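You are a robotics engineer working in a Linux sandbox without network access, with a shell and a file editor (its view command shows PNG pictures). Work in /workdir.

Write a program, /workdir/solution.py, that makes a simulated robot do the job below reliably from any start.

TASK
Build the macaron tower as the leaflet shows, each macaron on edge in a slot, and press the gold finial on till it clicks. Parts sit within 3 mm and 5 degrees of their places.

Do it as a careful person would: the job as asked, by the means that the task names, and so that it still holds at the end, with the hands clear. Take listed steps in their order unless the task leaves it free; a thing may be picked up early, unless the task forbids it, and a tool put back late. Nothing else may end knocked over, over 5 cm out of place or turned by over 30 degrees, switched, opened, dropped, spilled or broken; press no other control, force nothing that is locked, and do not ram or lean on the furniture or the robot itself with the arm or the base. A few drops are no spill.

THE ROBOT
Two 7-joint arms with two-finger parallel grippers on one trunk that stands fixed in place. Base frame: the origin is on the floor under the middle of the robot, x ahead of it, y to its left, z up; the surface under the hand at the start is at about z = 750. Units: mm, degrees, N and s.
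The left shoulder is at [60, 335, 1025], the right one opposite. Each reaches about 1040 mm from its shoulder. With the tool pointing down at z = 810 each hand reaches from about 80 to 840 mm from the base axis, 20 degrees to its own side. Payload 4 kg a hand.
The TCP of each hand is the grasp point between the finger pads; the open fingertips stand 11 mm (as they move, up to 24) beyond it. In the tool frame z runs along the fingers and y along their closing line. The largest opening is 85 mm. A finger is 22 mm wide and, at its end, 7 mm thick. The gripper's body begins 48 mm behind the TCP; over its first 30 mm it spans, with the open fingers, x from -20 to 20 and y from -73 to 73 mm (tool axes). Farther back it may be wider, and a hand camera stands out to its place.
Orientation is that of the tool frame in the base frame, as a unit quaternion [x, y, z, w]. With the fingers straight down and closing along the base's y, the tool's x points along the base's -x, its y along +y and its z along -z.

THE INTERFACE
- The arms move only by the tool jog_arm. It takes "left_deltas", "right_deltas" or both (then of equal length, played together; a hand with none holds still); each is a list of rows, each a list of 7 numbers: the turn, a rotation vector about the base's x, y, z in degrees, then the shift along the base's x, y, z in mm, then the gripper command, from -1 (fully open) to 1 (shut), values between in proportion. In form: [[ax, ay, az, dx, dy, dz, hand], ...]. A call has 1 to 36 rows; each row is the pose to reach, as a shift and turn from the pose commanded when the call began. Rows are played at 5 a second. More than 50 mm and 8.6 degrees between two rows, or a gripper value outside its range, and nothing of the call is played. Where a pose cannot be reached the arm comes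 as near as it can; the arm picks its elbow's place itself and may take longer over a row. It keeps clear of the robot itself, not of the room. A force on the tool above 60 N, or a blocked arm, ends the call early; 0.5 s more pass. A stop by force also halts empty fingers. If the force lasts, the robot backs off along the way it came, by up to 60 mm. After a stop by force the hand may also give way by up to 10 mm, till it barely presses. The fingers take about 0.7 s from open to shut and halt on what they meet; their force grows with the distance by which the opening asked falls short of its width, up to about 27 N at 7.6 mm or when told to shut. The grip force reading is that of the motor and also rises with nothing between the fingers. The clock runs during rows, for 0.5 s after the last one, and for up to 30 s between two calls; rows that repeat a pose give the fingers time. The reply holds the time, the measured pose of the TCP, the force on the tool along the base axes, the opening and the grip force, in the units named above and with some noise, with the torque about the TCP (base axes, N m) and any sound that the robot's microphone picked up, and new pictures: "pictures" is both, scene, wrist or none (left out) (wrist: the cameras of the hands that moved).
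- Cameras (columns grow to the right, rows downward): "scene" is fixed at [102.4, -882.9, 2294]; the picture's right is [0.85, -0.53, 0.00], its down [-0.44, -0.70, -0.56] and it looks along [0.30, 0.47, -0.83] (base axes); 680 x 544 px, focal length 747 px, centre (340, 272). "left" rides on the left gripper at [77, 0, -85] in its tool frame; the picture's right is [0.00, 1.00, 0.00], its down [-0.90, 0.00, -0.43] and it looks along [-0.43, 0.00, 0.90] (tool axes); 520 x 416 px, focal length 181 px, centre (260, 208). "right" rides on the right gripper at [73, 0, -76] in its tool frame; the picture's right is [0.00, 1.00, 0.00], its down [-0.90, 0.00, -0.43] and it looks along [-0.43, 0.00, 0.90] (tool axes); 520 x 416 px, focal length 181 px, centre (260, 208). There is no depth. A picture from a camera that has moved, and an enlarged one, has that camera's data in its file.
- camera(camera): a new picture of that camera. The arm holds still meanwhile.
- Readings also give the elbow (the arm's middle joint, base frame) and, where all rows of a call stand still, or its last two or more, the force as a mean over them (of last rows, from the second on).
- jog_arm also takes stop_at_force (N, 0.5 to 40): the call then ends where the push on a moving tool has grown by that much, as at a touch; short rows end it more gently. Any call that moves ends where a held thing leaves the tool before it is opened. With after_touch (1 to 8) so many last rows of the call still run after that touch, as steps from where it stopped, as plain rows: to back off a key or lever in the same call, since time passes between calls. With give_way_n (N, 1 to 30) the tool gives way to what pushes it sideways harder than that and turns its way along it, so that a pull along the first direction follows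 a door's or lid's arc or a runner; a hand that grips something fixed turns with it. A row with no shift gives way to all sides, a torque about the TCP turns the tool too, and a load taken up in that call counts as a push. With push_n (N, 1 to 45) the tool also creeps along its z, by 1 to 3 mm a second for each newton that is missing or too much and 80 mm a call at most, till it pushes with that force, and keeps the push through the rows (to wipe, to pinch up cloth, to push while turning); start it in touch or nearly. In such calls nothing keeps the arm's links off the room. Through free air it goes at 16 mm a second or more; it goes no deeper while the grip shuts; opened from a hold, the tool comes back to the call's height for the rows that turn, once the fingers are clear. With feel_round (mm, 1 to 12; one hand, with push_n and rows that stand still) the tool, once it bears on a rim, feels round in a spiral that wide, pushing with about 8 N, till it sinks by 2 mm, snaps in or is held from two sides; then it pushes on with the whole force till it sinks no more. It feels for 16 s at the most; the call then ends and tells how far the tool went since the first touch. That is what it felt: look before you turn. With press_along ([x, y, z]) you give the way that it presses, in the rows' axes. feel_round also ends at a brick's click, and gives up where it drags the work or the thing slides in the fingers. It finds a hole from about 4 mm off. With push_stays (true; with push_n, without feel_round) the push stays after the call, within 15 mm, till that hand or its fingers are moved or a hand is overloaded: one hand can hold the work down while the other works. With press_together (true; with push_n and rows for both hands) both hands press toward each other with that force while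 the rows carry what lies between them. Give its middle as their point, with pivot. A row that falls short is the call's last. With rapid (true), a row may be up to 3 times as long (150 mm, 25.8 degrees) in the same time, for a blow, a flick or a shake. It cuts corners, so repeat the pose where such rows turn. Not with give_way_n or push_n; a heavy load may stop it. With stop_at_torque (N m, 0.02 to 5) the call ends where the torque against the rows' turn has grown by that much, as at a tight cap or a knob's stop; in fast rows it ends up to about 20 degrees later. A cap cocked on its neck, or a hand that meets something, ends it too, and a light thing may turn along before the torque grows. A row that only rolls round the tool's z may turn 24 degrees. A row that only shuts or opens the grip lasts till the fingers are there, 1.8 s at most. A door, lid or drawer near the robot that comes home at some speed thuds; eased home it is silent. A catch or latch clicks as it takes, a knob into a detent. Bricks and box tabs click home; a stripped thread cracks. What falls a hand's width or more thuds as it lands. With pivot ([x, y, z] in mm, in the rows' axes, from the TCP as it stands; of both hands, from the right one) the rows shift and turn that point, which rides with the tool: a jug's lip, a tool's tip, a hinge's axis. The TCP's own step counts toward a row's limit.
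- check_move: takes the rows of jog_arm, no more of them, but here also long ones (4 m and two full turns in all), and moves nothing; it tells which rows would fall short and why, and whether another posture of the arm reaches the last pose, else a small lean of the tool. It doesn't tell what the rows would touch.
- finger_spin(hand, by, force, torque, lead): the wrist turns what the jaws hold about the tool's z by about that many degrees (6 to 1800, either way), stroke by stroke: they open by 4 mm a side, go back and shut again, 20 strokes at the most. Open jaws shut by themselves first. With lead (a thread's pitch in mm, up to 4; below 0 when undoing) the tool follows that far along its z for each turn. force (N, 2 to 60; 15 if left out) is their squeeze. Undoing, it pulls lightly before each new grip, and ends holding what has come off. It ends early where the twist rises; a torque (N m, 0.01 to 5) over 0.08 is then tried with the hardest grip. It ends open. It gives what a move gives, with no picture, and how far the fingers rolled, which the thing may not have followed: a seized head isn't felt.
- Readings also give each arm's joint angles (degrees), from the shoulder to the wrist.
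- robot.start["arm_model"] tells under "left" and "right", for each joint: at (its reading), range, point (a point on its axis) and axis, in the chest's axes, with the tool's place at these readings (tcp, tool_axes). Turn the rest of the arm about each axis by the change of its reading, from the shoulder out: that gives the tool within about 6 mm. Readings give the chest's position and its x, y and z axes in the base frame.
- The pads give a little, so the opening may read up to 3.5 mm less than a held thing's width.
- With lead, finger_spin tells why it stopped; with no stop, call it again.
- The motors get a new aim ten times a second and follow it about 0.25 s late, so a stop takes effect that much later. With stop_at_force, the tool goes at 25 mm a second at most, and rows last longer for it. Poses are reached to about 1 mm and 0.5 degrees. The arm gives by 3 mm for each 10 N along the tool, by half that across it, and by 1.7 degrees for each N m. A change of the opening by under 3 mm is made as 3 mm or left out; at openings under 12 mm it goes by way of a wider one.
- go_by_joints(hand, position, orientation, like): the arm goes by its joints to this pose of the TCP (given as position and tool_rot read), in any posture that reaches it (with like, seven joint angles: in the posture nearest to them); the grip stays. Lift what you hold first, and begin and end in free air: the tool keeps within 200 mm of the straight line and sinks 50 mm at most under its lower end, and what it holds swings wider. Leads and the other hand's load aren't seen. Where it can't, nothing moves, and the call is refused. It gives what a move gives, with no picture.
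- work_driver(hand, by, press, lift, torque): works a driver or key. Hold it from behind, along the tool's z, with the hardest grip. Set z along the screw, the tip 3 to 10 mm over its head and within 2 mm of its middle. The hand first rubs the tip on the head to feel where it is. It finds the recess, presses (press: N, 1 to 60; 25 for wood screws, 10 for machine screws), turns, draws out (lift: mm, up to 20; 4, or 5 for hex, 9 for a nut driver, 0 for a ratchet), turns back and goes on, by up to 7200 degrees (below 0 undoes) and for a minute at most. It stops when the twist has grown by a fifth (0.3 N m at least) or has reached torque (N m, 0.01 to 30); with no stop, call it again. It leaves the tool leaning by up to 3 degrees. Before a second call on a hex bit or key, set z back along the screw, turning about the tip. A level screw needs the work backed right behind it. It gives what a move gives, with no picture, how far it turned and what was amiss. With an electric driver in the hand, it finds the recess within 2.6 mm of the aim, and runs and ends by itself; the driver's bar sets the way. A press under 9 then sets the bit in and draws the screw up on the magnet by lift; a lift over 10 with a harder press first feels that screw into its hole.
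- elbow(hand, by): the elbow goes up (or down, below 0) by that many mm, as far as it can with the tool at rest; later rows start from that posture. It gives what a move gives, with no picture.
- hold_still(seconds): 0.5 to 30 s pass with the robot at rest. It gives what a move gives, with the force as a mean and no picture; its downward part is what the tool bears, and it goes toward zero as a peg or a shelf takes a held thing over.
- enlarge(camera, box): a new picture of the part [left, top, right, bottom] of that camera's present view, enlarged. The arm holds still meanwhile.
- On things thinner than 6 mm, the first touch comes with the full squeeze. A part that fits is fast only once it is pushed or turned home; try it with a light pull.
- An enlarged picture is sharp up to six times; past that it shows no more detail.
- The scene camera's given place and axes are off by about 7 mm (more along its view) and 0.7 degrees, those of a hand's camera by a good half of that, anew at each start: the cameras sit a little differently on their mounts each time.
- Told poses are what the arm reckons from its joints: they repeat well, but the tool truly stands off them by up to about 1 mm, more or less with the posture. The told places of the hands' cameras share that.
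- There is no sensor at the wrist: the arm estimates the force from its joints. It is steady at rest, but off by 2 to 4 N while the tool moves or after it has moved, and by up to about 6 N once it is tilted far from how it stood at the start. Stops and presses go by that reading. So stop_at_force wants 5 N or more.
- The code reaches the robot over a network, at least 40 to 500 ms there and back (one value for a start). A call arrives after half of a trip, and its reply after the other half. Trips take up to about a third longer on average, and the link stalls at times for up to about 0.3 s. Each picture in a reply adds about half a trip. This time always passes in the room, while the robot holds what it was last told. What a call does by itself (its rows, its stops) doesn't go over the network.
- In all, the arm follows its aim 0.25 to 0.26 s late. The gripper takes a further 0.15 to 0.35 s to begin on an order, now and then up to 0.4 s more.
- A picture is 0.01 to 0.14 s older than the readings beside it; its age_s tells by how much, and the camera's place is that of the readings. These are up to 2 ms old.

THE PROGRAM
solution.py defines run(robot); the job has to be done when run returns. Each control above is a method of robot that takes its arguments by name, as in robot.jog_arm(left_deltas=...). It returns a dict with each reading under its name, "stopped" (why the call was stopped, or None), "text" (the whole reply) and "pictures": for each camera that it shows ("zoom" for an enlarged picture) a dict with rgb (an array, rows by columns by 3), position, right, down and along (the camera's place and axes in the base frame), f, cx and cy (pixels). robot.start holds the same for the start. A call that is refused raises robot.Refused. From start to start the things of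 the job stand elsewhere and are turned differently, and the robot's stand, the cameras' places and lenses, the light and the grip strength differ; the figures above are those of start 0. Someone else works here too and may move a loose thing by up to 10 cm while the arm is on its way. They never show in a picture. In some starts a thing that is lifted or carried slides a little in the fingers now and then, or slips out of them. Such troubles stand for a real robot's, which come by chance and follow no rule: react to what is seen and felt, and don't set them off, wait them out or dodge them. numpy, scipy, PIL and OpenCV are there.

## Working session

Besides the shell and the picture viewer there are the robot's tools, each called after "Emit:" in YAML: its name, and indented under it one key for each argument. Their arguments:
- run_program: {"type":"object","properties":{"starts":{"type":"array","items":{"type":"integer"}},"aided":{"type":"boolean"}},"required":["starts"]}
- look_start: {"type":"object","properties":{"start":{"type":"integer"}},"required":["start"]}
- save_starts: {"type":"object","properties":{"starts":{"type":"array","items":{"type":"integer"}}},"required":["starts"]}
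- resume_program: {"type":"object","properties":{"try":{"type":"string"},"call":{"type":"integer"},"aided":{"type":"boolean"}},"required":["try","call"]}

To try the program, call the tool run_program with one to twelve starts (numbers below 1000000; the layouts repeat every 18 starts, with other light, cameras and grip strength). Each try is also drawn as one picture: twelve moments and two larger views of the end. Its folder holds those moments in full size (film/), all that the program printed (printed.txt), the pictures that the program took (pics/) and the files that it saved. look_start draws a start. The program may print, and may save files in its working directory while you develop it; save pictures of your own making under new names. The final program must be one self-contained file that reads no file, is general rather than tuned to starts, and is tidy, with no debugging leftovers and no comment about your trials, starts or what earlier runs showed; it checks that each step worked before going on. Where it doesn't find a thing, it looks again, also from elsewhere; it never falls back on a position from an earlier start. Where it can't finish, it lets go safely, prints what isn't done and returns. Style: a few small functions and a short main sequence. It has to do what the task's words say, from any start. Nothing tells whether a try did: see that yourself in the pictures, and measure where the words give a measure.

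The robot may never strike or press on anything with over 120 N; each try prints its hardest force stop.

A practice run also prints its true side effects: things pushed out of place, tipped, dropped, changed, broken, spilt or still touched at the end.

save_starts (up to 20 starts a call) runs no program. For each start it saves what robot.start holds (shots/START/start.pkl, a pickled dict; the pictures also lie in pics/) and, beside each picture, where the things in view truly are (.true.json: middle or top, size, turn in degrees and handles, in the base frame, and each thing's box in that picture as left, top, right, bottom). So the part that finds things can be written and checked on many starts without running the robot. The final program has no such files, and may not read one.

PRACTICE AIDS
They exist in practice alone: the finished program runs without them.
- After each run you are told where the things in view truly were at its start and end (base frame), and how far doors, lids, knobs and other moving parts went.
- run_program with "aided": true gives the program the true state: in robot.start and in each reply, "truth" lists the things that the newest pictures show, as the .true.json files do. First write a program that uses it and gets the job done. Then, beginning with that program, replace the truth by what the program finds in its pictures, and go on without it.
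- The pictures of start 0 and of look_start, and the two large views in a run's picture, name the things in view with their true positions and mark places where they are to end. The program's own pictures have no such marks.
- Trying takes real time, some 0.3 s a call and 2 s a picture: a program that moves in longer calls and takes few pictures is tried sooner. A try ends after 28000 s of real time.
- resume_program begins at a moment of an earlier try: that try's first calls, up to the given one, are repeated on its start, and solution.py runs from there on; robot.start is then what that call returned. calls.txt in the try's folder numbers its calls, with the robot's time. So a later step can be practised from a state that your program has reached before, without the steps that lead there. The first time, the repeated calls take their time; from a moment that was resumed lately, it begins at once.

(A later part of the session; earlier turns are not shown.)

```bash
cd /workdir && sed -n 1,420p tmp/final_v28.py
```

```text
"""Builds the macaron tower, guided by the hand cameras. Units: mm, degrees, N. Poses are 4 x 4 matrices."""
from dataclasses import dataclass, replace
from itertools import product

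import cv2
import numpy as np
from scipy.ndimage import map_coordinates, maximum_filter
from scipy.optimize import linear_sum_assignment
from scipy.spatial.transform import Rotation

X, Y, Z = np.eye(3)
TABLE = 750.0
AREA = (220, 1010), (-660, 660)  # where on the table to look for parts


class Trouble(Exception):
    """A step did not come off."""


# ---------------------------------------------------------------- geometry

def unit(v):
    return v / (np.linalg.norm(v, axis=-1, keepdims=True) + 1e-9)


def dot(a, b):
    return np.sum(a * b, axis=-1)


def twist(a, b, axis):
    """The angle from a to b about the axis."""
    return np.degrees(np.arctan2(dot(np.cross(a, b), axis), dot(a, b)))


def frame(axes=np.eye(3), origin=np.zeros(3)):
    pose = np.zeros(np.broadcast_shapes(np.shape(axes)[:-2], np.shape(origin)[:-1]) + (4, 4))
    pose[..., :3, :3], pose[..., :3, 3], pose[..., 3, 3] = axes, origin, 1
    return pose


def shift(by):
    return frame(origin=by)


def turn(axis, degrees):
    return frame(Rotation.from_rotvec(np.multiply.outer(degrees, axis), degrees=True).as_matrix())


def nudged(pose, by):
    """The pose shifted by by[:3] and turned about its own origin by by[3:], both along the outer axes."""
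    return frame(Rotation.from_rotvec(by[3:], degrees=True).as_matrix() @ pose[:3, :3], pose[:3, 3] + by[:3])


def offset(start, end):
    """The nudge that takes one pose to the other."""
    return np.r_[end[:3, 3] - start[:3, 3], Rotation.from_matrix(end[:3, :3] @ start[:3, :3].T).as_rotvec(degrees=True)]


def raised(pose, height):
    return shift(max(height - pose[2, 3], 0) * Z) @ pose


def apply(pose, points):
    return points @ pose[:3, :3].T + pose[:3, 3]


def circle(radius, height, count=48):
    angles = np.linspace(0, 2 * np.pi, count, endpoint=False)
    return np.c_[radius * np.cos(angles), radius * np.sin(angles), np.full(count, height)]


def solid(*profile):
    """Points on a convex body of revolution, from its (radius, height) profile."""
    return np.vstack([circle(radius, height) for radius, height in profile])


def box(xs, ys, zs, spacing=np.inf):
    """A grid of points that fills a box; by default its corners."""
    ticks = [np.linspace(a, b, 2 + int(abs(b - a) / spacing)) for a, b in (xs, ys, zs)]
    return np.stack(np.meshgrid(*ticks), -1).reshape(-1, 3)


inverse = np.linalg.inv


# ---------------------------------------------------------------- the parts

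HUB, PEG, STOREY = 20, 13, 64  # over a plate's face: its hub, the peg on that, and the next plate
SEAT, THICKNESS = 20, 26  # a macaron's radius and thickness
PLAY = 2  # how far it can shift to either side in a slot
RACK, WALL = 10, 16  # the height of a rack's floor, and of a slot's side walls
SLOT_WALLS = [((-14, 14), (15, 18.5), (0, WALL)), ((-14, 14), (-15, -18.5), (0, WALL)),
              ((18, 21), (-14, 14), (0, 12)), ((-18, -21), (-14, 14), (0, 12))]


@dataclass(eq=False)
class Kind:
    name: str
    colour: str
    solids: list  # convex pieces about the part's z
    grip: float  # where on that axis the fingers take it
    width: float  # its diameter there
    stances: list  # ways to rest on the table, the handiest first: (tilt of its axis, height of its grip point)
    length: float = 0  # from end to end
    drop: float = 0  # how far it may fall into its place
    slots: tuple = ()  # plates only: what each slot holds, their distance from the middle, and the gold ring's radius
    slot_radius: float = 0
    ring: float = 0


@dataclass(eq=False)
class Part:
    kind: Kind
    pose: np.ndarray

    def bodies(self):
        return [apply(self.pose, body) for body in self.kind.solids]

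    def grip_point(self):
        return apply(self.pose, self.kind.grip * Z)


def macaron(colour):
    shell = [(20.4, 3), (20.4, 5.5), (19.8, 8), (17.7, 10.5), (12, 12.7), (5, 13.5)]
    body = solid(*shell, *[(radius, -height) for radius, height in shell])
    return Kind(f"{colour} macaron", colour, [body], 0, 40.8, [(90, SEAT), (0, THICKNESS / 2)], THICKNESS, drop=4)


def plate(name, foot, slots, slot_radius, ring):
    """A plate's origin is the middle of its face, and its x points at a slot."""
    solids = [solid((ring + 1.5, -4), (ring + 1.5, 0)), solid((15, 0), (15, HUB)), solid((7.5, HUB), (7.5, HUB + PEG))]
    return Kind(name, "ring", solids, HUB + PEG, 15, [(0, foot + HUB + PEG)],
                slots=(None,) * slots, slot_radius=slot_radius, ring=ring)


PURPLE, TEAL, WHITE = MACARONS = [macaron(colour) for colour in ("purple", "teal", "white")]
BASE = plate("base", 14.2, 5, 70, 95.5)
LARGE = plate("large tier", 4.2, 4, 54, 79.5)
SMALL = plate("small tier", 4.2, 3, 40, 64.4)
COLUMN = Kind("column", "gold", [solid((12.4, 0), (12.4, 40)), solid((7.3, 40), (7.3, 51), (5.8, 53))],
              26, 26, [(0, 26), (90, 13)], 53)
BALL = solid(*[(15.5 * np.cos(angle), 42.5 + 15.5 * np.sin(angle)) for angle in np.linspace(-1.5, 1.5, 15)])
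FINIAL = Kind("finial", "gold", [solid((12.5, 0), (12.5, 18.5), (11.5, 19.5)), solid((7, 19.5), (6.5, 30)), BALL],
              42.5, 31, [(0, 42.5), (86, 15.5)], 58)
LEAFLET = [BASE] + [PURPLE] * 5 + [COLUMN, LARGE] + [TEAL] * 4 + [COLUMN, SMALL] + [WHITE] * 3 + [FINIAL]


def slot_frames(kind):
    return turn(Z, np.linspace(0, 360, len(kind.slots), endpoint=False)) @ shift(kind.slot_radius * X)


def resting(kind, stance, spot, heading):
    """The pose of a part at rest in this stance, with its grip point over a spot on the table."""
    tilt, height = stance
    return shift(np.r_[spot[:2], TABLE + height]) @ turn(Z, heading) @ turn(Y, tilt) @ shift(-kind.grip * Z)


def look_alikes(kind):
    """The turns after which a part looks the same."""
    spins = turn(Z, np.linspace(0, 360, len(kind.slots) or 72, endpoint=False))
    return np.r_[spins, spins @ turn(X, 180)] if kind in MACARONS else spins


def finger_tip(gap):
    """How far the fingertips stand beyond the TCP."""
    return 24 - 13 * max(0, (gap - 15) / 70) ** 2


def hand_boxes(gap, opened):
    """Boxes in the tool frame that the hand fills between two openings; the first six are the fingers'."""
    tip, near, far = finger_tip(gap), gap / 2, opened / 2
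    finger = [(11, far + 7.5, tip - 12, tip), (11.5, far + 14, tip - 38, tip - 12), (20, far + 34, -75, tip - 38)]
    boxes = [((-x, x), (side * near, side * y), (z0, z1)) for x, y, z0, z1 in finger for side in (1, -1)]
    body, camera = ((-62, 45), (-60, 60), (-130, -62)), ((50, 108), (-25, 25), (-130, -68))
    wrist = (-52, 90), (-55, 55), (-200, -130)
    return boxes + [body, camera, wrist]


# ---------------------------------------------------------------- seeing

# A fit's leeway along and about the axes: of the tool for a held part, else of the robot's base.
AT_REST, TUMBLED = (10, 10, .1, .1, .1, 15), (10, 10, 15, 20, 20, 20)
JUST_SET, IN_HAND, BY_THE_PEG = (2, 2, 1, 3, 3, 4), (3, .3, 3, 1, 8, 1), (3, .3, 3, 3, 8, 10)


def ramp(value, low, high):
    return np.clip((value - low) / (high - low), 0, 1)


def yellowness(warm, green):
    return ramp(green - .06 * warm, .015, .05)


# How much a pixel looks like each thing, by its brightness and its red-blue and green-magenta tints (table: 1, 0, 0).
LOOKS = {
    "purple": lambda light, warm, green: ramp(-green, .08, .28) * ramp(-warm, -.1, .05),
    "teal": lambda light, warm, green: ramp(-warm, .1, .4) * ramp(green, .05, .15),
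    "white": lambda light, warm, green: (ramp(warm * light, .04, .085) * ramp(-warm, -.36, -.22)
                                         * ramp(-abs(green), -.09, -.05)),
    "gold": lambda light, warm, green: ramp(warm * np.sqrt(light), .1, .4) * yellowness(warm, green),
    "gilt": lambda light, warm, green: ramp(warm * np.sqrt(light), .1, .5) * (.6 + .4 * yellowness(warm, green)),
    "wood": lambda light, warm, green: ramp(warm, .2, .4) * ramp(-abs(green - .03), -.11, -.05),
    "ring": lambda light, warm, green: ramp(warm, 0, .6),
    "wall": lambda light, warm, green: 4 * np.log(light),
}


class View:
    """A hand camera's picture. The mount's error and the table's colour are taken out; hidden bodies are masked."""

    def __init__(self, picture, eye, grey, hidden):
        axes = Rotation.from_matrix(np.c_[picture["right"], picture["down"], picture["along"]]).as_matrix()
        self.pose = frame(axes, picture["position"]) @ eye
        self.focal, self.centre = picture["f"], np.array([picture["cx"], picture["cy"]])
        self.rgb = cv2.GaussianBlur(np.float32(picture["rgb"]), (0, 0), 1) / grey
        self.maps = {"clear": np.ones(self.rgb.shape[:2], np.float32)}
        for body in hidden:
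            cv2.fillConvexPoly(self.maps["clear"], cv2.convexHull(np.int32(self.project(body))), 0)

    def depth(self, points):
        return np.maximum((points - self.pose[:3, 3]) @ self.pose[:3, 2], 5)

    def project(self, points):
        sideways = (points - self.pose[:3, 3]) @ self.pose[:3, :2]
        return self.centre + self.focal * sideways / self.depth(points)[..., None]

    def behind(self, point, height):
        """Where the line of sight through a point comes to this height."""
        camera = self.pose[:3, 3]
        return camera + (point - camera) * (height - camera[2]) / (point[2] - camera[2])

    def sample(self, name, pixels):
        if name not in self.maps:
            red, green, blue = np.moveaxis(self.rgb, -1, 0)
            light = (red + green + blue) / 3 + .05
            self.maps[name] = LOOKS[name](light, (red - blue) / light, (green - (red + blue) / 2) / light)
        return map_coordinates(self.maps[name], [pixels[..., 1] - .5, pixels[..., 0] - .5], order=1)


def silhouette(view, kind, pose):
    """Points and tangents along a part's outline as this view sees it, in the part's frame."""
    shadows = [np.float32(view.project(apply(pose, body))) for body in kind.solids]
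    hulls = [cv2.convexHull(shadow, returnPoints=False)[:, 0] for shadow in shadows]
    found = []
    for body, shadow, hull in zip(kind.solids, shadows, hulls):
        loop = np.r_[hull, hull[0]]
        run = np.r_[0, np.cumsum(np.linalg.norm(np.diff(shadow[loop], axis=0), axis=1))]
        stops = np.arange(0, run[-1], 2 * view.focal / view.depth(pose[:3, 3]))
        points, ahead = (np.stack([np.interp(stops + d, run, c) for c in body[loop].T], 1) for d in (0, .1))
        for point, next_point, pixel in zip(points, ahead, view.project(apply(pose, points))):
            if all(s is shadow or cv2.pointPolygonTest(s[h], tuple(pixel), True) < -3 for s, h in zip(shadows, hulls)):
                found.append((point, unit(next_point - point)))
    return np.array(found).reshape(-1, 2, 3).transpose(1, 0, 2)


def lines(view, kind, pose):
    """What shows where a part is: (look, pattern across the line, its half width, points, tangents) for each line."""
    if kind.slots:
        ring = circle(kind.ring, 0, 160)
        found = [("ring", "ridge", 2.6, ring, unit(np.cross(Z, ring)))]
        crests = np.vstack([np.linspace((-9, y, WALL), (9, y, WALL), 6) for y in (-16.3, 16.3)])
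        filling = np.array([(-7, 0, 38.7), (0, 0, 40), (7, 0, 38.7)])
        for slot, held in zip(slot_frames(kind), kind.slots):
            *sign, points = (held.colour, "groove", 4, filling) if held else ("wall", "ridge", 1.6, crests)
            found.append((*sign, apply(slot, points), np.tile(slot[:3, 0], (len(points), 1))))
        return found
    look = "gilt" if kind.colour == "gold" else kind.colour  # at its outline, gold takes on the tints around it
    found = [(look, "edge", .8, *silhouette(view, kind, pose))]
    if kind in MACARONS:
        filling = circle(20, 0, 72)
        facing = dot(unit(filling), unit(apply(inverse(pose), view.pose[:3, 3]) - filling)) > .35
        found.append((kind.colour, "groove", 4, filling[facing], unit(np.cross(Z, filling[facing]))))
    return found


def match(view, kind, pose, reach):
    """Searches across the part's lines. Gives their points, the pixels found, the normals (mm a pixel) and the hits."""
    found, steps = [], np.linspace(-reach, reach, 41)
    for look, pattern, half, points, tangents in lines(view, kind, pose):
        pixels = view.project(apply(pose, points))
        normals = unit(view.project(apply(pose, points + tangents)) - pixels) @ [[0, -1], [1, 0]]
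        scale = view.focal / view.depth(apply(pose, points))[:, None]
        def across(name, by):
            return view.sample(name, pixels[:, None] + ((steps + by) * scale)[..., None] * normals[:, None])
        before, middle, after = across(look, -half), across(look, 0), across(look, half)
        response = {"edge": before - after, "ridge": middle - np.maximum(before, after),
                    "groove": np.minimum(before, after) - middle}[pattern]
        best = np.argmax(response * (1 - .4 * (steps / reach) ** 2), 1)
        peak = response[np.arange(len(best)), best]
        weight = np.maximum(response - .5 * peak[:, None], 1e-9) * (abs(steps - steps[best, None]) < half + .3)
        pixels = pixels + (weight @ steps / weight.sum(1))[:, None] * scale * normals
        seen = across("clear", 0)[:, 10:31].min(1) > .5
        found.append([column[seen] for column in (points, pixels, normals / scale, peak > .12)])
    return [np.concatenate(column) for column in zip(*found)]


def misses(view, pose, matched):
    """How far the lines' points lie off what was found, in mm."""
    points, pixels, normals, hits = matched
    return dot(view.project(apply(pose, points)) - pixels, normals)[hits]


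def agreement(view, kind, pose):
    """The share of the part's lines that the picture bears out."""
    matched = match(view, kind, pose, 2)
    return np.sum(abs(misses(view, pose, matched)) < .8) / max(len(matched[0]), 30)


def solve(errors, guess, spreads, tolerance):
    """A robust Gauss-Newton step on parameters that are expected within these spreads of zero."""
    error = errors(guess)
    slopes = np.stack([(errors(guess + .01 * e) - error) / .01 for e in np.eye(len(guess))], 1)
    prior, step = 1 / np.square(spreads), np.zeros(len(guess))
    for _ in range(8):
        weighted = slopes.T / (1 + ((error + slopes @ step) / tolerance) ** 2)
        step = -np.linalg.solve(weighted @ slopes + np.diag(prior), weighted @ error + prior * guess)
    return guess + step


def fit(view, kind, pose, spreads, axes=np.eye(4)):
    """Fits a part near this pose; spreads is its leeway along and about the axes. Gives the pose and its agreement."""
    def posed(by):
        return axes @ nudged(inverse(axes) @ pose @ shift(kind.grip * Z), by) @ shift(-kind.grip * Z)
    by = np.zeros(6)
    for reach in (9, 7, 5, 3, 2):
        matched = match(view, kind, posed(by), reach)
        by = solve(lambda b: misses(view, posed(b), matched), by, spreads, reach / 5)
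    return posed(by), agreement(view, kind, posed(by))


def from_above(view, look, height, cell=2):
    """A look as a map of the level plane at this height, with the places of its cells."""
    places = np.stack(np.meshgrid(*[np.arange(*span, cell) for span in AREA], [height], indexing="ij"), -1)[:, :, 0]
    pixels = view.project(places)
    return np.float32(view.sample(look, pixels) * view.sample("clear", pixels)), places


def blobs(view, colour):
    """Places where something of this colour and about a macaron's size may be, the likeliest first."""
    chart, places = from_above(view, colour, TABLE + 28)
    chart = cv2.GaussianBlur(chart, (0, 0), 4.5) - cv2.GaussianBlur(chart, (0, 0), 14)
    peaks = (chart == maximum_filter(chart, 17)) & (chart > .2)
    return places[peaks][np.argsort(-chart[peaks])]


def find_racks(view):
    """The outlines of the wooden racks, or of as much of them as is in view."""
    chart, places = from_above(view, "wood", TABLE + RACK)
    contours, _ = cv2.findContours(np.uint8(chart > .5), cv2.RETR_EXTERNAL, cv2.CHAIN_APPROX_SIMPLE)
    hulls = [cv2.convexHull(contour)[:, 0] for contour in contours]
    return [places[hull[:, 1], hull[:, 0]] for hull in hulls if cv2.contourArea(hull) > 1200]


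def stands_out(view, part):
    """Whether the part is in full view and its colour ends at its outline."""
    outline = view.project(apply(part.pose, silhouette(view, part.kind, part.pose)[0]))
    inside, outside = (view.sample(part.kind.colour, outline + by * (outline - outline.mean(0))) for by in (-.4, .3))
    return view.sample("clear", outline).mean() > .9 and np.mean(inside - outside) > .4


def likeliest_ring(view, kind, height):
    chart, places = from_above(view, "ring", height)
    ridges = np.minimum(cv2.morphologyEx(chart, cv2.MORPH_TOPHAT, np.ones((5, 5))), .15)
    radii = 2 * np.hypot(*np.mgrid[-56:57, -56:57])
    pattern = np.exp(-((radii - kind.ring) / 3) ** 2) - .5 * np.exp(-((abs(radii - kind.ring) - 8) / 3) ** 2)
    votes = cv2.filter2D(ridges, -1, np.float32(pattern), borderType=cv2.BORDER_CONSTANT)
    return places[np.unravel_index(votes.argmax(), votes.shape)]


def best_fit(view, guesses, spreads):
    """Fits each guessed part and gives the one that agrees best, with its share."""
    fits = [(guess.kind, *fit(view, guess.kind, guess.pose, spreads)) for guess in guesses]
    kind, pose, share = max(fits, key=lambda found: found[2])
    return Part(kind, pose), share


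def spun(part):
    """Guesses for a part: a plate's ring fits at any turn, so its slots are looked for all round."""
    steps = 18 // len(part.kind.slots) if part.kind.slots else 0
    return [Part(part.kind, part.pose @ turn(Z, 10 * step)) for step in sorted(range(-steps, steps + 1), key=abs)]


def locate(view, guesses, leeway=AT_REST, aslant=False):
    """The best fit of a part at rest; or, where that is poor and aslant is set, of one that lies on something."""
    part, share = best_fit(view, guesses, leeway)
    if aslant and share < (.75 if part.kind.slots else .6):
        tumbled, better = best_fit(view, guesses, TUMBLED)
        in_view = view.sample("clear", view.project(tumbled.bodies()[0])).mean() > .75
        at_hand = TABLE + 8 < tumbled.grip_point()[2] < TABLE + 220
        other_plate = tumbled.kind.slots and tumbled.pose[2, 2] > np.cos(np.radians(3))  # fits too, at another height
        if better > max(share + .15, .6) and at_hand and in_view and not other_plate:
            return tumbled, better
    return part, share


# ---------------------------------------------------------------- the arms

IDLE, GENTLE = .4, 1.1  # grip forces: the most that empty fingers read, and enough to hold a macaron


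def pointing(position, heading, lean=0):
    """A tool pose that points down, then leans toward its camera, which lies toward the heading."""
    return shift(np.asarray(position, float)) @ turn(Z, heading) @ turn(Y, -np.asarray(lean)) @ turn(X, 180)


def seen_end_on(kind, ways, angle=25):
    """Whether, at these tool poses in its frame, the camera looks too nearly along a gold part to tell its tilt."""
    return (kind.colour == "gold") & (abs(ways[..., 2, :3] @ unit(np.array([-77, 0, 100]))) > np.cos(np.radians(angle)))


class Arm:
    def __init__(self, robot, side):
        self.robot, self.side = robot, side
        self.mirror = np.array([1, 1 if side == "left" else -1, 1])
        self.model, self.chest = robot.start["arm_model"][side], np.array(robot.start["chest position"])
        root, shoulder, _, elbow, _, wrist, _ = np.array(self.model["point"])
        self.shoulder = np.r_[root[:2], shoulder[2]] + self.chest
        self.links = np.linalg.norm([elbow - shoulder, wrist - elbow, self.model["tcp"] - wrist], axis=1)
        self.eye, self.grey = np.eye(4), None  # the camera's error on its mount, and the table's colour in it
        self.held = None  # a part, with its pose in the tool frame
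```

```bash
cd /workdir && sed -n 420,800p tmp/final_v28.py
```

```text
        self.held = None  # a part, with its pose in the tool frame
        self.opening, self.clicked = 85, False
        self.read(robot.start)

    def read(self, reply):
        axes = Rotation.from_quat(reply[f"{self.side}_tool_rot"]).as_matrix()
        self.pose = frame(axes, reply[f"{self.side}_position"])
        self.gap, self.squeeze = reply[f"{self.side}_finger_gap"], reply[f"{self.side}_grip_force"]
        self.stopped = reply.get("stopped") or ""
        self.clicked |= any(sound in str(reply.get("heard")) for sound in ("click", "snap"))

    def is_at(self, pose):
        return np.linalg.norm(offset(self.pose, pose)) < 3

    def wrist(self, poses):
        return poses[..., :3, 3] - self.links[2] * poses[..., :3, 2]

    def joints(self, poses):
        """The joint angles for these tool poses with the elbow straight up, away from the wall."""
        upper, fore, _ = self.links
        _, closing, tool = np.moveaxis(poses[..., :3, :3] * self.mirror[:, None] * self.mirror, -1, 0)
        span = (self.wrist(poses) - self.shoulder) * self.mirror
        reach, ahead = np.linalg.norm(span, axis=-1, keepdims=True), unit(span)
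        cosine = np.clip((upper ** 2 + reach ** 2 - fore ** 2) / (2 * upper * reach), -.9999, .9999)
        hinge = unit(np.cross(Z, ahead))
        arm = cosine * ahead + np.sqrt(1 - cosine ** 2) * np.cross(ahead, hinge)
        forearm = unit(span - upper * arm)
        knuckle = unit(np.cross(forearm, tool))
        return np.stack([twist(hinge, Y, Z), twist(Z, arm, hinge), 0 * reach[..., 0], twist(arm, forearm, hinge),
                         twist(hinge, knuckle, forearm), twist(forearm, tool, knuckle),
                         twist(knuckle, -closing, tool)], -1)

    def pose_at(self, joints):
        pose = frame(np.transpose(self.model["tool_axes"]), self.model["tcp"])
        for point, axis, by in list(zip(self.model["point"], self.model["axis"], joints - self.model["at"]))[::-1]:
            pose = shift(point) @ turn(axis, by) @ shift(-np.array(point)) @ pose
        return shift(self.chest) @ pose

    def strain(self, poses):
        """How near these poses bring the arm to its limits: under 1 at ease, infinite beyond them."""
        used = abs(self.joints(poses) - [0, 45, 0, 80, 0, 64, 0]) / [70, 55, 1, 56, 140, 46, 160]
        inboard = self.wrist(poses) @ (Y * self.mirror) < (450 if self.side == "left" else 620)
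        return np.where((used.max(-1) < 1) & inboard, np.sum(used ** 6, -1) + .1 * np.sum(used ** 2, -1), np.inf)

    def within_reach(self, pose):
        """The pose, drawn toward the shoulder if the arm would be stretched."""
        span = self.wrist(pose) - self.shoulder
        excess = np.hypot(*span[:2]) - np.sqrt(max((sum(self.links[:2]) - 28) ** 2 - span[2] ** 2, 0))
        return shift(-max(excess, 0) * unit(span * [1, 1, 0])) @ pose

    def jog(self, pose, step=30, **options):
        """Goes straight to the pose; tells whether a touch that was asked for ended the move."""
        way = offset(self.pose, pose)
        count = int(min(34, 1 + max(np.linalg.norm(way[:3]) / step, np.linalg.norm(way[3:]) / 6)))
        return self.play([share * way for share in [*np.arange(1, count + 1) / count, 1]], **options)

    def play(self, nudges, **options):
        rows = np.array([[*by[3:], *by[:3], 1 - 2 * self.opening / 85] for by in nudges])
        return self.order(self.robot.jog_arm, **{f"{self.side}_deltas": rows.tolist()}, **options)

    def order(self, control, **arguments):
        """Calls a control and watches over the held part; tells whether a touch that was asked for ended the call."""
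        self.read(control(**arguments))
        slipped = "left the tool" in self.stopped
        if self.held and (slipped or self.squeeze < IDLE):
            self.squeeze = self.mean_squeeze()
            self.check_grip()
        if self.stopped and (self.held if slipped else "stop_at_force" not in arguments):
            raise Trouble(self.stopped)
        return bool(self.stopped)

    def rise(self, height):
        if self.pose[2, 3] < height - 3:
            self.jog(self.within_reach(raised(self.pose, height)))

    def swing(self, pose, splits=2):
        """Goes to the pose by the joints; where that is refused, in shorter stages."""
        joints = self.joints(pose)
        try:
            self.order(self.robot.go_by_joints, hand=self.side, position=pose[:3, 3].tolist(), like=joints.tolist(),
                       orientation=Rotation.from_matrix(pose[:3, :3]).as_quat().tolist())
        except self.robot.Refused:
            if splits:
                self.swing(self.pose_at((self.joints(self.pose) + joints) / 2), splits - 1)
                self.swing(pose, splits - 1)
            else:
                self.jog(pose)

    def travel(self, pose, height):
        """Goes to the pose from above, crossing the table no lower than this height."""
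        self.rise(height)
        self.swing(self.within_reach(raised(pose, height)))
        if not self.is_at(pose):
            self.jog(pose)

    def stay(self, rows, **options):
        self.play(np.zeros((rows, 6)), **options)

    def fingers(self, opening):
        self.opening = opening
        self.stay(2)

    def mean_squeeze(self):
        return np.mean([self.robot.hold_still(seconds=.5)[f"{self.side}_grip_force"] for _ in range(4)])

    def grip(self, kind, width):
        """Shuts on a part; tells whether it is between the fingers. The jaws would crush a macaron that is over
        a millimetre wider than asked, so they come at it again and again until they only just hold it."""
        if kind not in MACARONS:
            self.fingers(width - 9)
            return self.squeeze > 5 and abs(self.gap - width) < 4.5
        opening = width - .7
        for _ in range(16):
            self.fingers(opening + 3.5)
            self.fingers(opening)
            too_tight = self.stopped or self.squeeze > 6
            if not too_tight and self.mean_squeeze() > GENTLE:
                return True
            opening += .4 if too_tight else -.2
        return False

    def check_grip(self):
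        """Makes sure that the held part is still there and measures how it sits; tells whether much as before."""
        kind, before, share = self.held.kind, self.held.pose, 0
        pose = self.pose @ before
        if not seen_end_on(kind, inverse(before)):
            self.look()
            view = self.look_at(Part(kind, pose), masked=False)
            found, share = fit(view, kind, pose, BY_THE_PEG if kind.slots else IN_HAND, self.pose)
            slide = offset(pose @ shift(kind.grip * Z), found @ shift(kind.grip * Z))
            if share > max(agreement(view, kind, pose) + .05, .4) and (kind is not COLUMN or np.linalg.norm(slide) > 3):
                self.held.pose = inverse(self.pose) @ found
        if self.squeeze < IDLE and (share < .5 or kind not in MACARONS):
            self.held = None
            raise Trouble(f"the {kind.name} slipped out of the fingers")
        return np.linalg.norm(offset(before, self.held.pose)[3:]) < 10

    def view(self, picture, masked=True):
        hidden = [apply(self.pose, box(*sides)) for sides in hand_boxes(self.gap, self.gap)[:6]]
        hidden.append(apply(self.pose, box((-40, 24), (-45, 45), (-75, -45))))
        if self.held and masked:
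            hidden += [apply(self.pose, body) for body in self.held.bodies()]
        return View(picture, self.eye, self.grey, hidden)

    def look(self):
        self.picture = self.robot.camera(camera=self.side)["pictures"][self.side]
        return self.view(self.picture)

    def look_at(self, part, masked=True):
        """An enlarged view of the place of a part; look() comes first."""
        wide, size = self.view(self.picture), np.array(self.picture["rgb"].shape[1::-1])
        pixels, margin = wide.project(np.vstack(part.bodies())), 20 * wide.focal / wide.depth(part.pose[:3, 3])
        low, high = np.clip([pixels.min(0) - margin, pixels.max(0) + margin], 0, size)
        half = size / 2 * np.clip(max((high - low) / size), 1 / 6, .98)
        middle = np.clip((low + high) / 2, half, size - half)
        corners = [int(round(value)) for value in (*middle - half, *middle + half)]
        return self.view(self.robot.enlarge(camera=self.side, box=corners)["pictures"]["zoom"], masked)


# ---------------------------------------------------------------- planning

SLACK = 14  # how much wider than a part the fingers open
DEEPEST = 10  # how far at most they reach past its grip point
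INLAND = 450, -430, TABLE  # what falls nearer to the robot than this, or farther right, may roll off the table


class Relief:
    """The height of everything on the table, to the millimetre. The base comes first among the parts.
    The wall is taken to stand just left of them all, and the leaflet to lean away from just behind them."""
    CORNER = np.array([100, -900])

    def __init__(self, parts, racks, rack_slots):
        self.heights = np.full((1200, 1800), TABLE, np.float32)
        bodies = [body for part in parts for body in part.bodies()]
        behind, self.wall = self.cells(np.array([bodies[0][:, 0].max(), max(np.vstack(bodies)[:, 1].max() + 20, 515)]))
        for slot in rack_slots + [part.pose @ slot for part in parts for slot in slot_frames(part.kind)]:
            bodies += [apply(slot, box(*sides, 7)) for sides in SLOT_WALLS]
        layers = [(top, body[body[:, 2] > top - 2.1]) for body in bodies + racks
                  for top in np.arange(body[:, 2].max(), body[:, 2].min() - .1, -2)]
        for top, points in sorted(layers, key=lambda layer: layer[0]):
            cv2.fillConvexPoly(self.heights, cv2.convexHull(self.cells(points)[:, ::-1].copy()), top)
        self.heights = cv2.dilate(self.heights, cv2.getStructuringElement(cv2.MORPH_ELLIPSE, (5, 5)))
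        rows = np.arange(len(self.heights), dtype=np.float32)[:, None]
        foot = np.maximum(maximum_filter(np.max(rows * (self.heights > TABLE), 0), 200), behind) + 20
        self.heights = np.maximum(self.heights, TABLE + 1.7 * (rows - foot))
        self.heights[:, self.wall:] = 2000

    def cells(self, points):
        return np.int32(np.clip(np.rint(points[..., :2] - self.CORNER), 0, np.array(self.heights.shape) - 1))

    def widen(self, margin):
        self.heights[:, :self.wall] = cv2.dilate(self.heights[:, :self.wall], np.ones((2 * margin + 1,) * 2))

    def headroom(self, poses, width, load=()):
        """How far the hand, opening from this width, could sink from each pose before it or its load touches."""
        boxes = zip(hand_boxes(width + 10, width + SLACK), [4, 4, 8, 8, 16, 16, 22, 18, 36])
        hand = np.vstack([*(box(*sides, spacing) for sides, spacing in boxes), *load])
        points = hand @ np.swapaxes(poses[..., :3, :3], -1, -2) + poses[..., None, :3, 3]
        return np.min(points[..., 2] - self.heights[tuple(np.moveaxis(self.cells(points), -1, 0))], -1)

    def free_spot(self, radius):
        """The clear spot nearest to where both hands work with ease."""
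        spots = box((400, 700), (-420, 420), (TABLE, TABLE), 10)
        room = cv2.distanceTransform(np.uint8(self.heights < TABLE + 1), cv2.DIST_L2, 3)[tuple(self.cells(spots).T)]
        return spots[np.argmin(np.linalg.norm(spots[:, :2] - [450, 0], axis=1) + 20 * np.maximum(radius - room, 0))]


@dataclass
class Plan:
    cost: float
    arm: Arm = None
    part: Part = None
    grasp: np.ndarray = None  # the tool in the part's frame
    width: float = 0
    seat: int = 0


def grasps(part):
    """Ways to take a part, the better sort first: tool poses in its frame (fingertips at its axis), and the width."""
    kind, spins = part.kind, turn(Z, np.arange(0, 360, 5))
    across = (spins[::2, None] @ turn(Y, np.arange(0, 360, 5))).reshape(-1, 4, 4), kind.grip, kind.width
    endwise = np.r_[spins @ turn(X, 90), spins @ turn(X, -90)], 0 if kind in MACARONS else kind.length / 2, kind.length
    sorts = [endwise, across] if kind in MACARONS else [across] if kind.slots else [across, endwise]
    for turns, middle, width in sorts:
        rise = (part.pose @ turns)[:, 2]
        slope = .6 if kind.slots else min(abs(rise[:, 1]).min() + .06, .6)  # the most that the closing line may have
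        usable = (abs(rise[:, 1]) < slope) & (rise[:, 2] < -.45)
        yield shift(middle * Z) @ turns[usable] @ shift(-finger_tip(width) * Z), width


def effort(arm, tools):
    """The strain of working at these poses and of backing away from them, plus a dislike for leaning."""
    lean = np.degrees(np.arccos(np.clip(-tools[..., 2, 2], -1, 1)))
    steepest = np.where(tools[..., 2, 3] > TABLE + 90, 42, 65)  # a hand that leans far judges the tower's pegs badly
    strain = arm.strain(tools) + .3 * arm.strain(shift(60 * Z) @ tools)
    return strain + np.where(lean < steepest, (lean / 65) ** 2, np.inf)


def depth_left(relief, tools, width):
    """How much farther along its axis the open hand could go."""
    return (relief.headroom(tools, width) - 1.5) / np.maximum(-tools[..., 2, 2], .5)


def plan_move(arm, part, goals, relief):
    """The best grasp with which this arm can take the part and put it into one of the goal poses."""
    least = -2 if part.kind in MACARONS else 5.5
    for rank, (ways, width) in enumerate(grasps(part)):
        costs = effort(arm, part.pose @ ways) + 6 * rank + 2 * seen_end_on(part.kind, ways, 31)
        ways, costs = ways[np.isfinite(costs)], costs[np.isfinite(costs)]
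        depths = np.minimum(depth_left(relief, part.pose @ ways, width), DEEPEST)
        ways, costs, depths = ways[depths > least], costs[depths > least], depths[depths > least]
        costs = costs[:, None] + effort(arm, goals @ ways[:, None]) + .15 * (DEEPEST - depths[:, None])
        order = np.argsort(costs, axis=None)[:min(np.isfinite(costs).sum(), 3000)]
        for first in range(0, len(order), 250):
            way, goal = np.unravel_index(order[first:first + 250], costs.shape)
            releases = shift(part.kind.drop * Z) @ goals[goal] @ ways[way]
            depth = np.minimum(depths[way], depth_left(relief, releases, width))
            total = np.where(depth > least, costs[way, goal] + .15 * (depths[way] - depth), np.inf)
            best = total.argmin()
            if np.isfinite(total[best]):
                return Plan(total[best], arm, part, ways[way[best]] @ shift(depth[best] * Z), width)
    return Plan(np.inf)


def passable(arm, stops, relief):
    """Whether the arm can carry its part straight from stop to stop, well above everything."""
    load = [*arm.held.bodies(), box((-60, 60), (-60, 60), (-360, -200), 30)]  # the wrist counts too
    legs = zip(stops, stops[1:])
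    way = np.array([nudged(a, share * offset(a, b)) for a, b in legs for share in np.linspace(0, 1, 30)])
    return np.isfinite(arm.strain(way)).all() and relief.headroom(way, arm.gap, load).min() > 20


def plan_carry(arm, pose, relief, ceiling):
    """Stops by which the arm carries its part toward the pose straight and low, where a slip does least harm.
    Near the table's edge it moves inward before it rises."""
    relief.widen(20)
    inward = np.maximum(np.minimum(INLAND, pose[:3, 3]) - arm.pose[:3, 3], 0)
    retreats = shift(np.outer([1, .7, .4], inward)) @ arm.pose
    first = next((stop for stop in retreats if passable(arm, [arm.pose, stop], relief)), arm.pose)
    for height in np.arange(TABLE + 110, ceiling, 15):
        start, end = raised(first, height), raised(pose, height)
        halfway = arm.pose_at((arm.joints(start) + arm.joints(end)) / 2)  # the wrist may have to turn the long way
        for stops in [start, end], [start, frame(halfway[:3, :3], (start + end)[:3, 3] / 2), end]:
            if passable(arm, stops, relief):
                return [first, *stops, pose]
    return [first]


def plan_delivery(arm, goals, relief):
    """The index of the goal pose that this arm best gives the part it holds, or None."""
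    tools = goals @ inverse(arm.held.pose)
    costs = effort(arm, tools)
    shortfall = np.maximum(-relief.headroom(tools, arm.gap), 0)
    costs = np.where(shortfall < arm.held.kind.drop + 2, costs + .5 * shortfall, np.inf)
    return costs.argmin() if np.isfinite(costs.min()) else None


# ---------------------------------------------------------------- finding the parts

# x, y toward the arm's own side, heading
LOOKOUTS = [(540, 100, -90), (540, 370, -90), (600, -20, 0), (640, 330, 0), (430, 200, -140)]
# heading, tilt, lean, the base's place in the tool frame
CALIBRATION = [(-100, 15, 12, (45, 0, 160)), (100, 15, 12, (45, 0, 160)), (0, 30, 0, (20, 0, 160)),
               (0, 5, 0, (45, 90, 190)), (0, 5, 0, (45, -90, 190)), (0, 5, 0, (35, 0, 95))]


class Job:
    """What is known of the table."""

    def __init__(self, robot):
        self.arms = [Arm(robot, "left"), Arm(robot, "right")]
        self.refusal = robot.Refused
        self.tower, self.loose, self.racks = [], [], []
        self.taken = []  # the parts as they stood when they were picked up
        self.resets, self.finished = 0, False

    def top_plate(self):
        return [part for part in self.tower if part.kind.slots][-1]

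    def skew(self):
        """How far the top plate is turned out of line with the base."""
        return twist(self.tower[0].pose[:3, 0], self.top_plate().pose[:3, 0], Z)

    def part_in(self, seat):
        """The part of the tower that sits in this seat of the top plate, or None."""
        place = (self.top_plate().pose @ seat)[:3, 3]
        return next((part for part in self.tower if np.linalg.norm(part.pose[:3, 3] - place) < 9), None)

    def to_do(self):
        """The kinds of the parts that the tower still lacks, in the leaflet's order."""
        kinds = list(LEAFLET)
        for part in self.tower:
            kinds.remove(part.kind)
        return kinds

    def relief(self):
        racked = [part.pose for part in self.loose + self.taken if part.kind in MACARONS
                  and abs(part.pose[2, 2]) < .1 and abs(part.pose[2, 3] - TABLE - RACK - SEAT) < 3]
        slots = [shift(pose[:3, 3] - (SEAT - 2) * Z) @ turn(Z, twist(Y, pose[:3, 2], Z)) for pose in racked]
        return Relief(self.tower + self.loose, self.racks, slots)

    def safe_height(self):
        return max([TABLE + 70] + [part.bodies()[-1][:, 2].max() for part in self.tower]) + 115

    def missing(self, kind):
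        return self.to_do().count(kind) > sum(part.kind is kind for part in self.loose)

    def park(self, arm):
        pose = pointing(arm.mirror * [370, 370, TABLE + 330], 0)
        if np.linalg.norm(offset(arm.pose, pose)) > 10:
            arm.travel(pose, self.safe_height())

    def go(self, arm, pose):
        self.park(next(other for other in self.arms if other is not arm))
        pose = arm.within_reach(pose)
        for stop in plan_carry(arm, pose, self.relief(), self.safe_height()) if arm.held else []:
            if not arm.is_at(stop):
                arm.jog(stop)
        if not arm.is_at(pose):
            arm.travel(pose, self.safe_height())


def find_plate(arm, wide, kind, height, leeway=1, heading=0, aslant=False):
    guess = Part(kind, shift(likeliest_ring(wide, kind, height)) @ turn(Z, heading))
    part, share = locate(arm.look_at(guess), spun(guess), (10, 10, leeway, .1, .1, 15), aslant)
    return part if share > .55 else None


def floor_under(job, kind, view, point):
    """How high above the table a part stands that shows at this point: on the tower, in a rack, or not at all."""
    for plate in [part for part in job.tower if part.kind.slots][::-1]:
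        if np.linalg.norm(view.behind(point, plate.pose[2, 3] + 15)[:2] - plate.pose[:2, 3]) < plate.kind.ring - 5:
            return plate.pose[2, 3] - TABLE
    in_rack = any(cv2.pointPolygonTest(np.float32(rack[:, :2]), tuple(point[:2]), True) > -15 for rack in job.racks)
    return RACK if in_rack and kind in MACARONS else 0


def identify(job, arm, wide, colour, point, aslant):
    """The part that shows as a blob of this colour at this point, or None."""
    guesses = []
    for kind in {kind for kind in LEAFLET if kind.colour == colour}:
```

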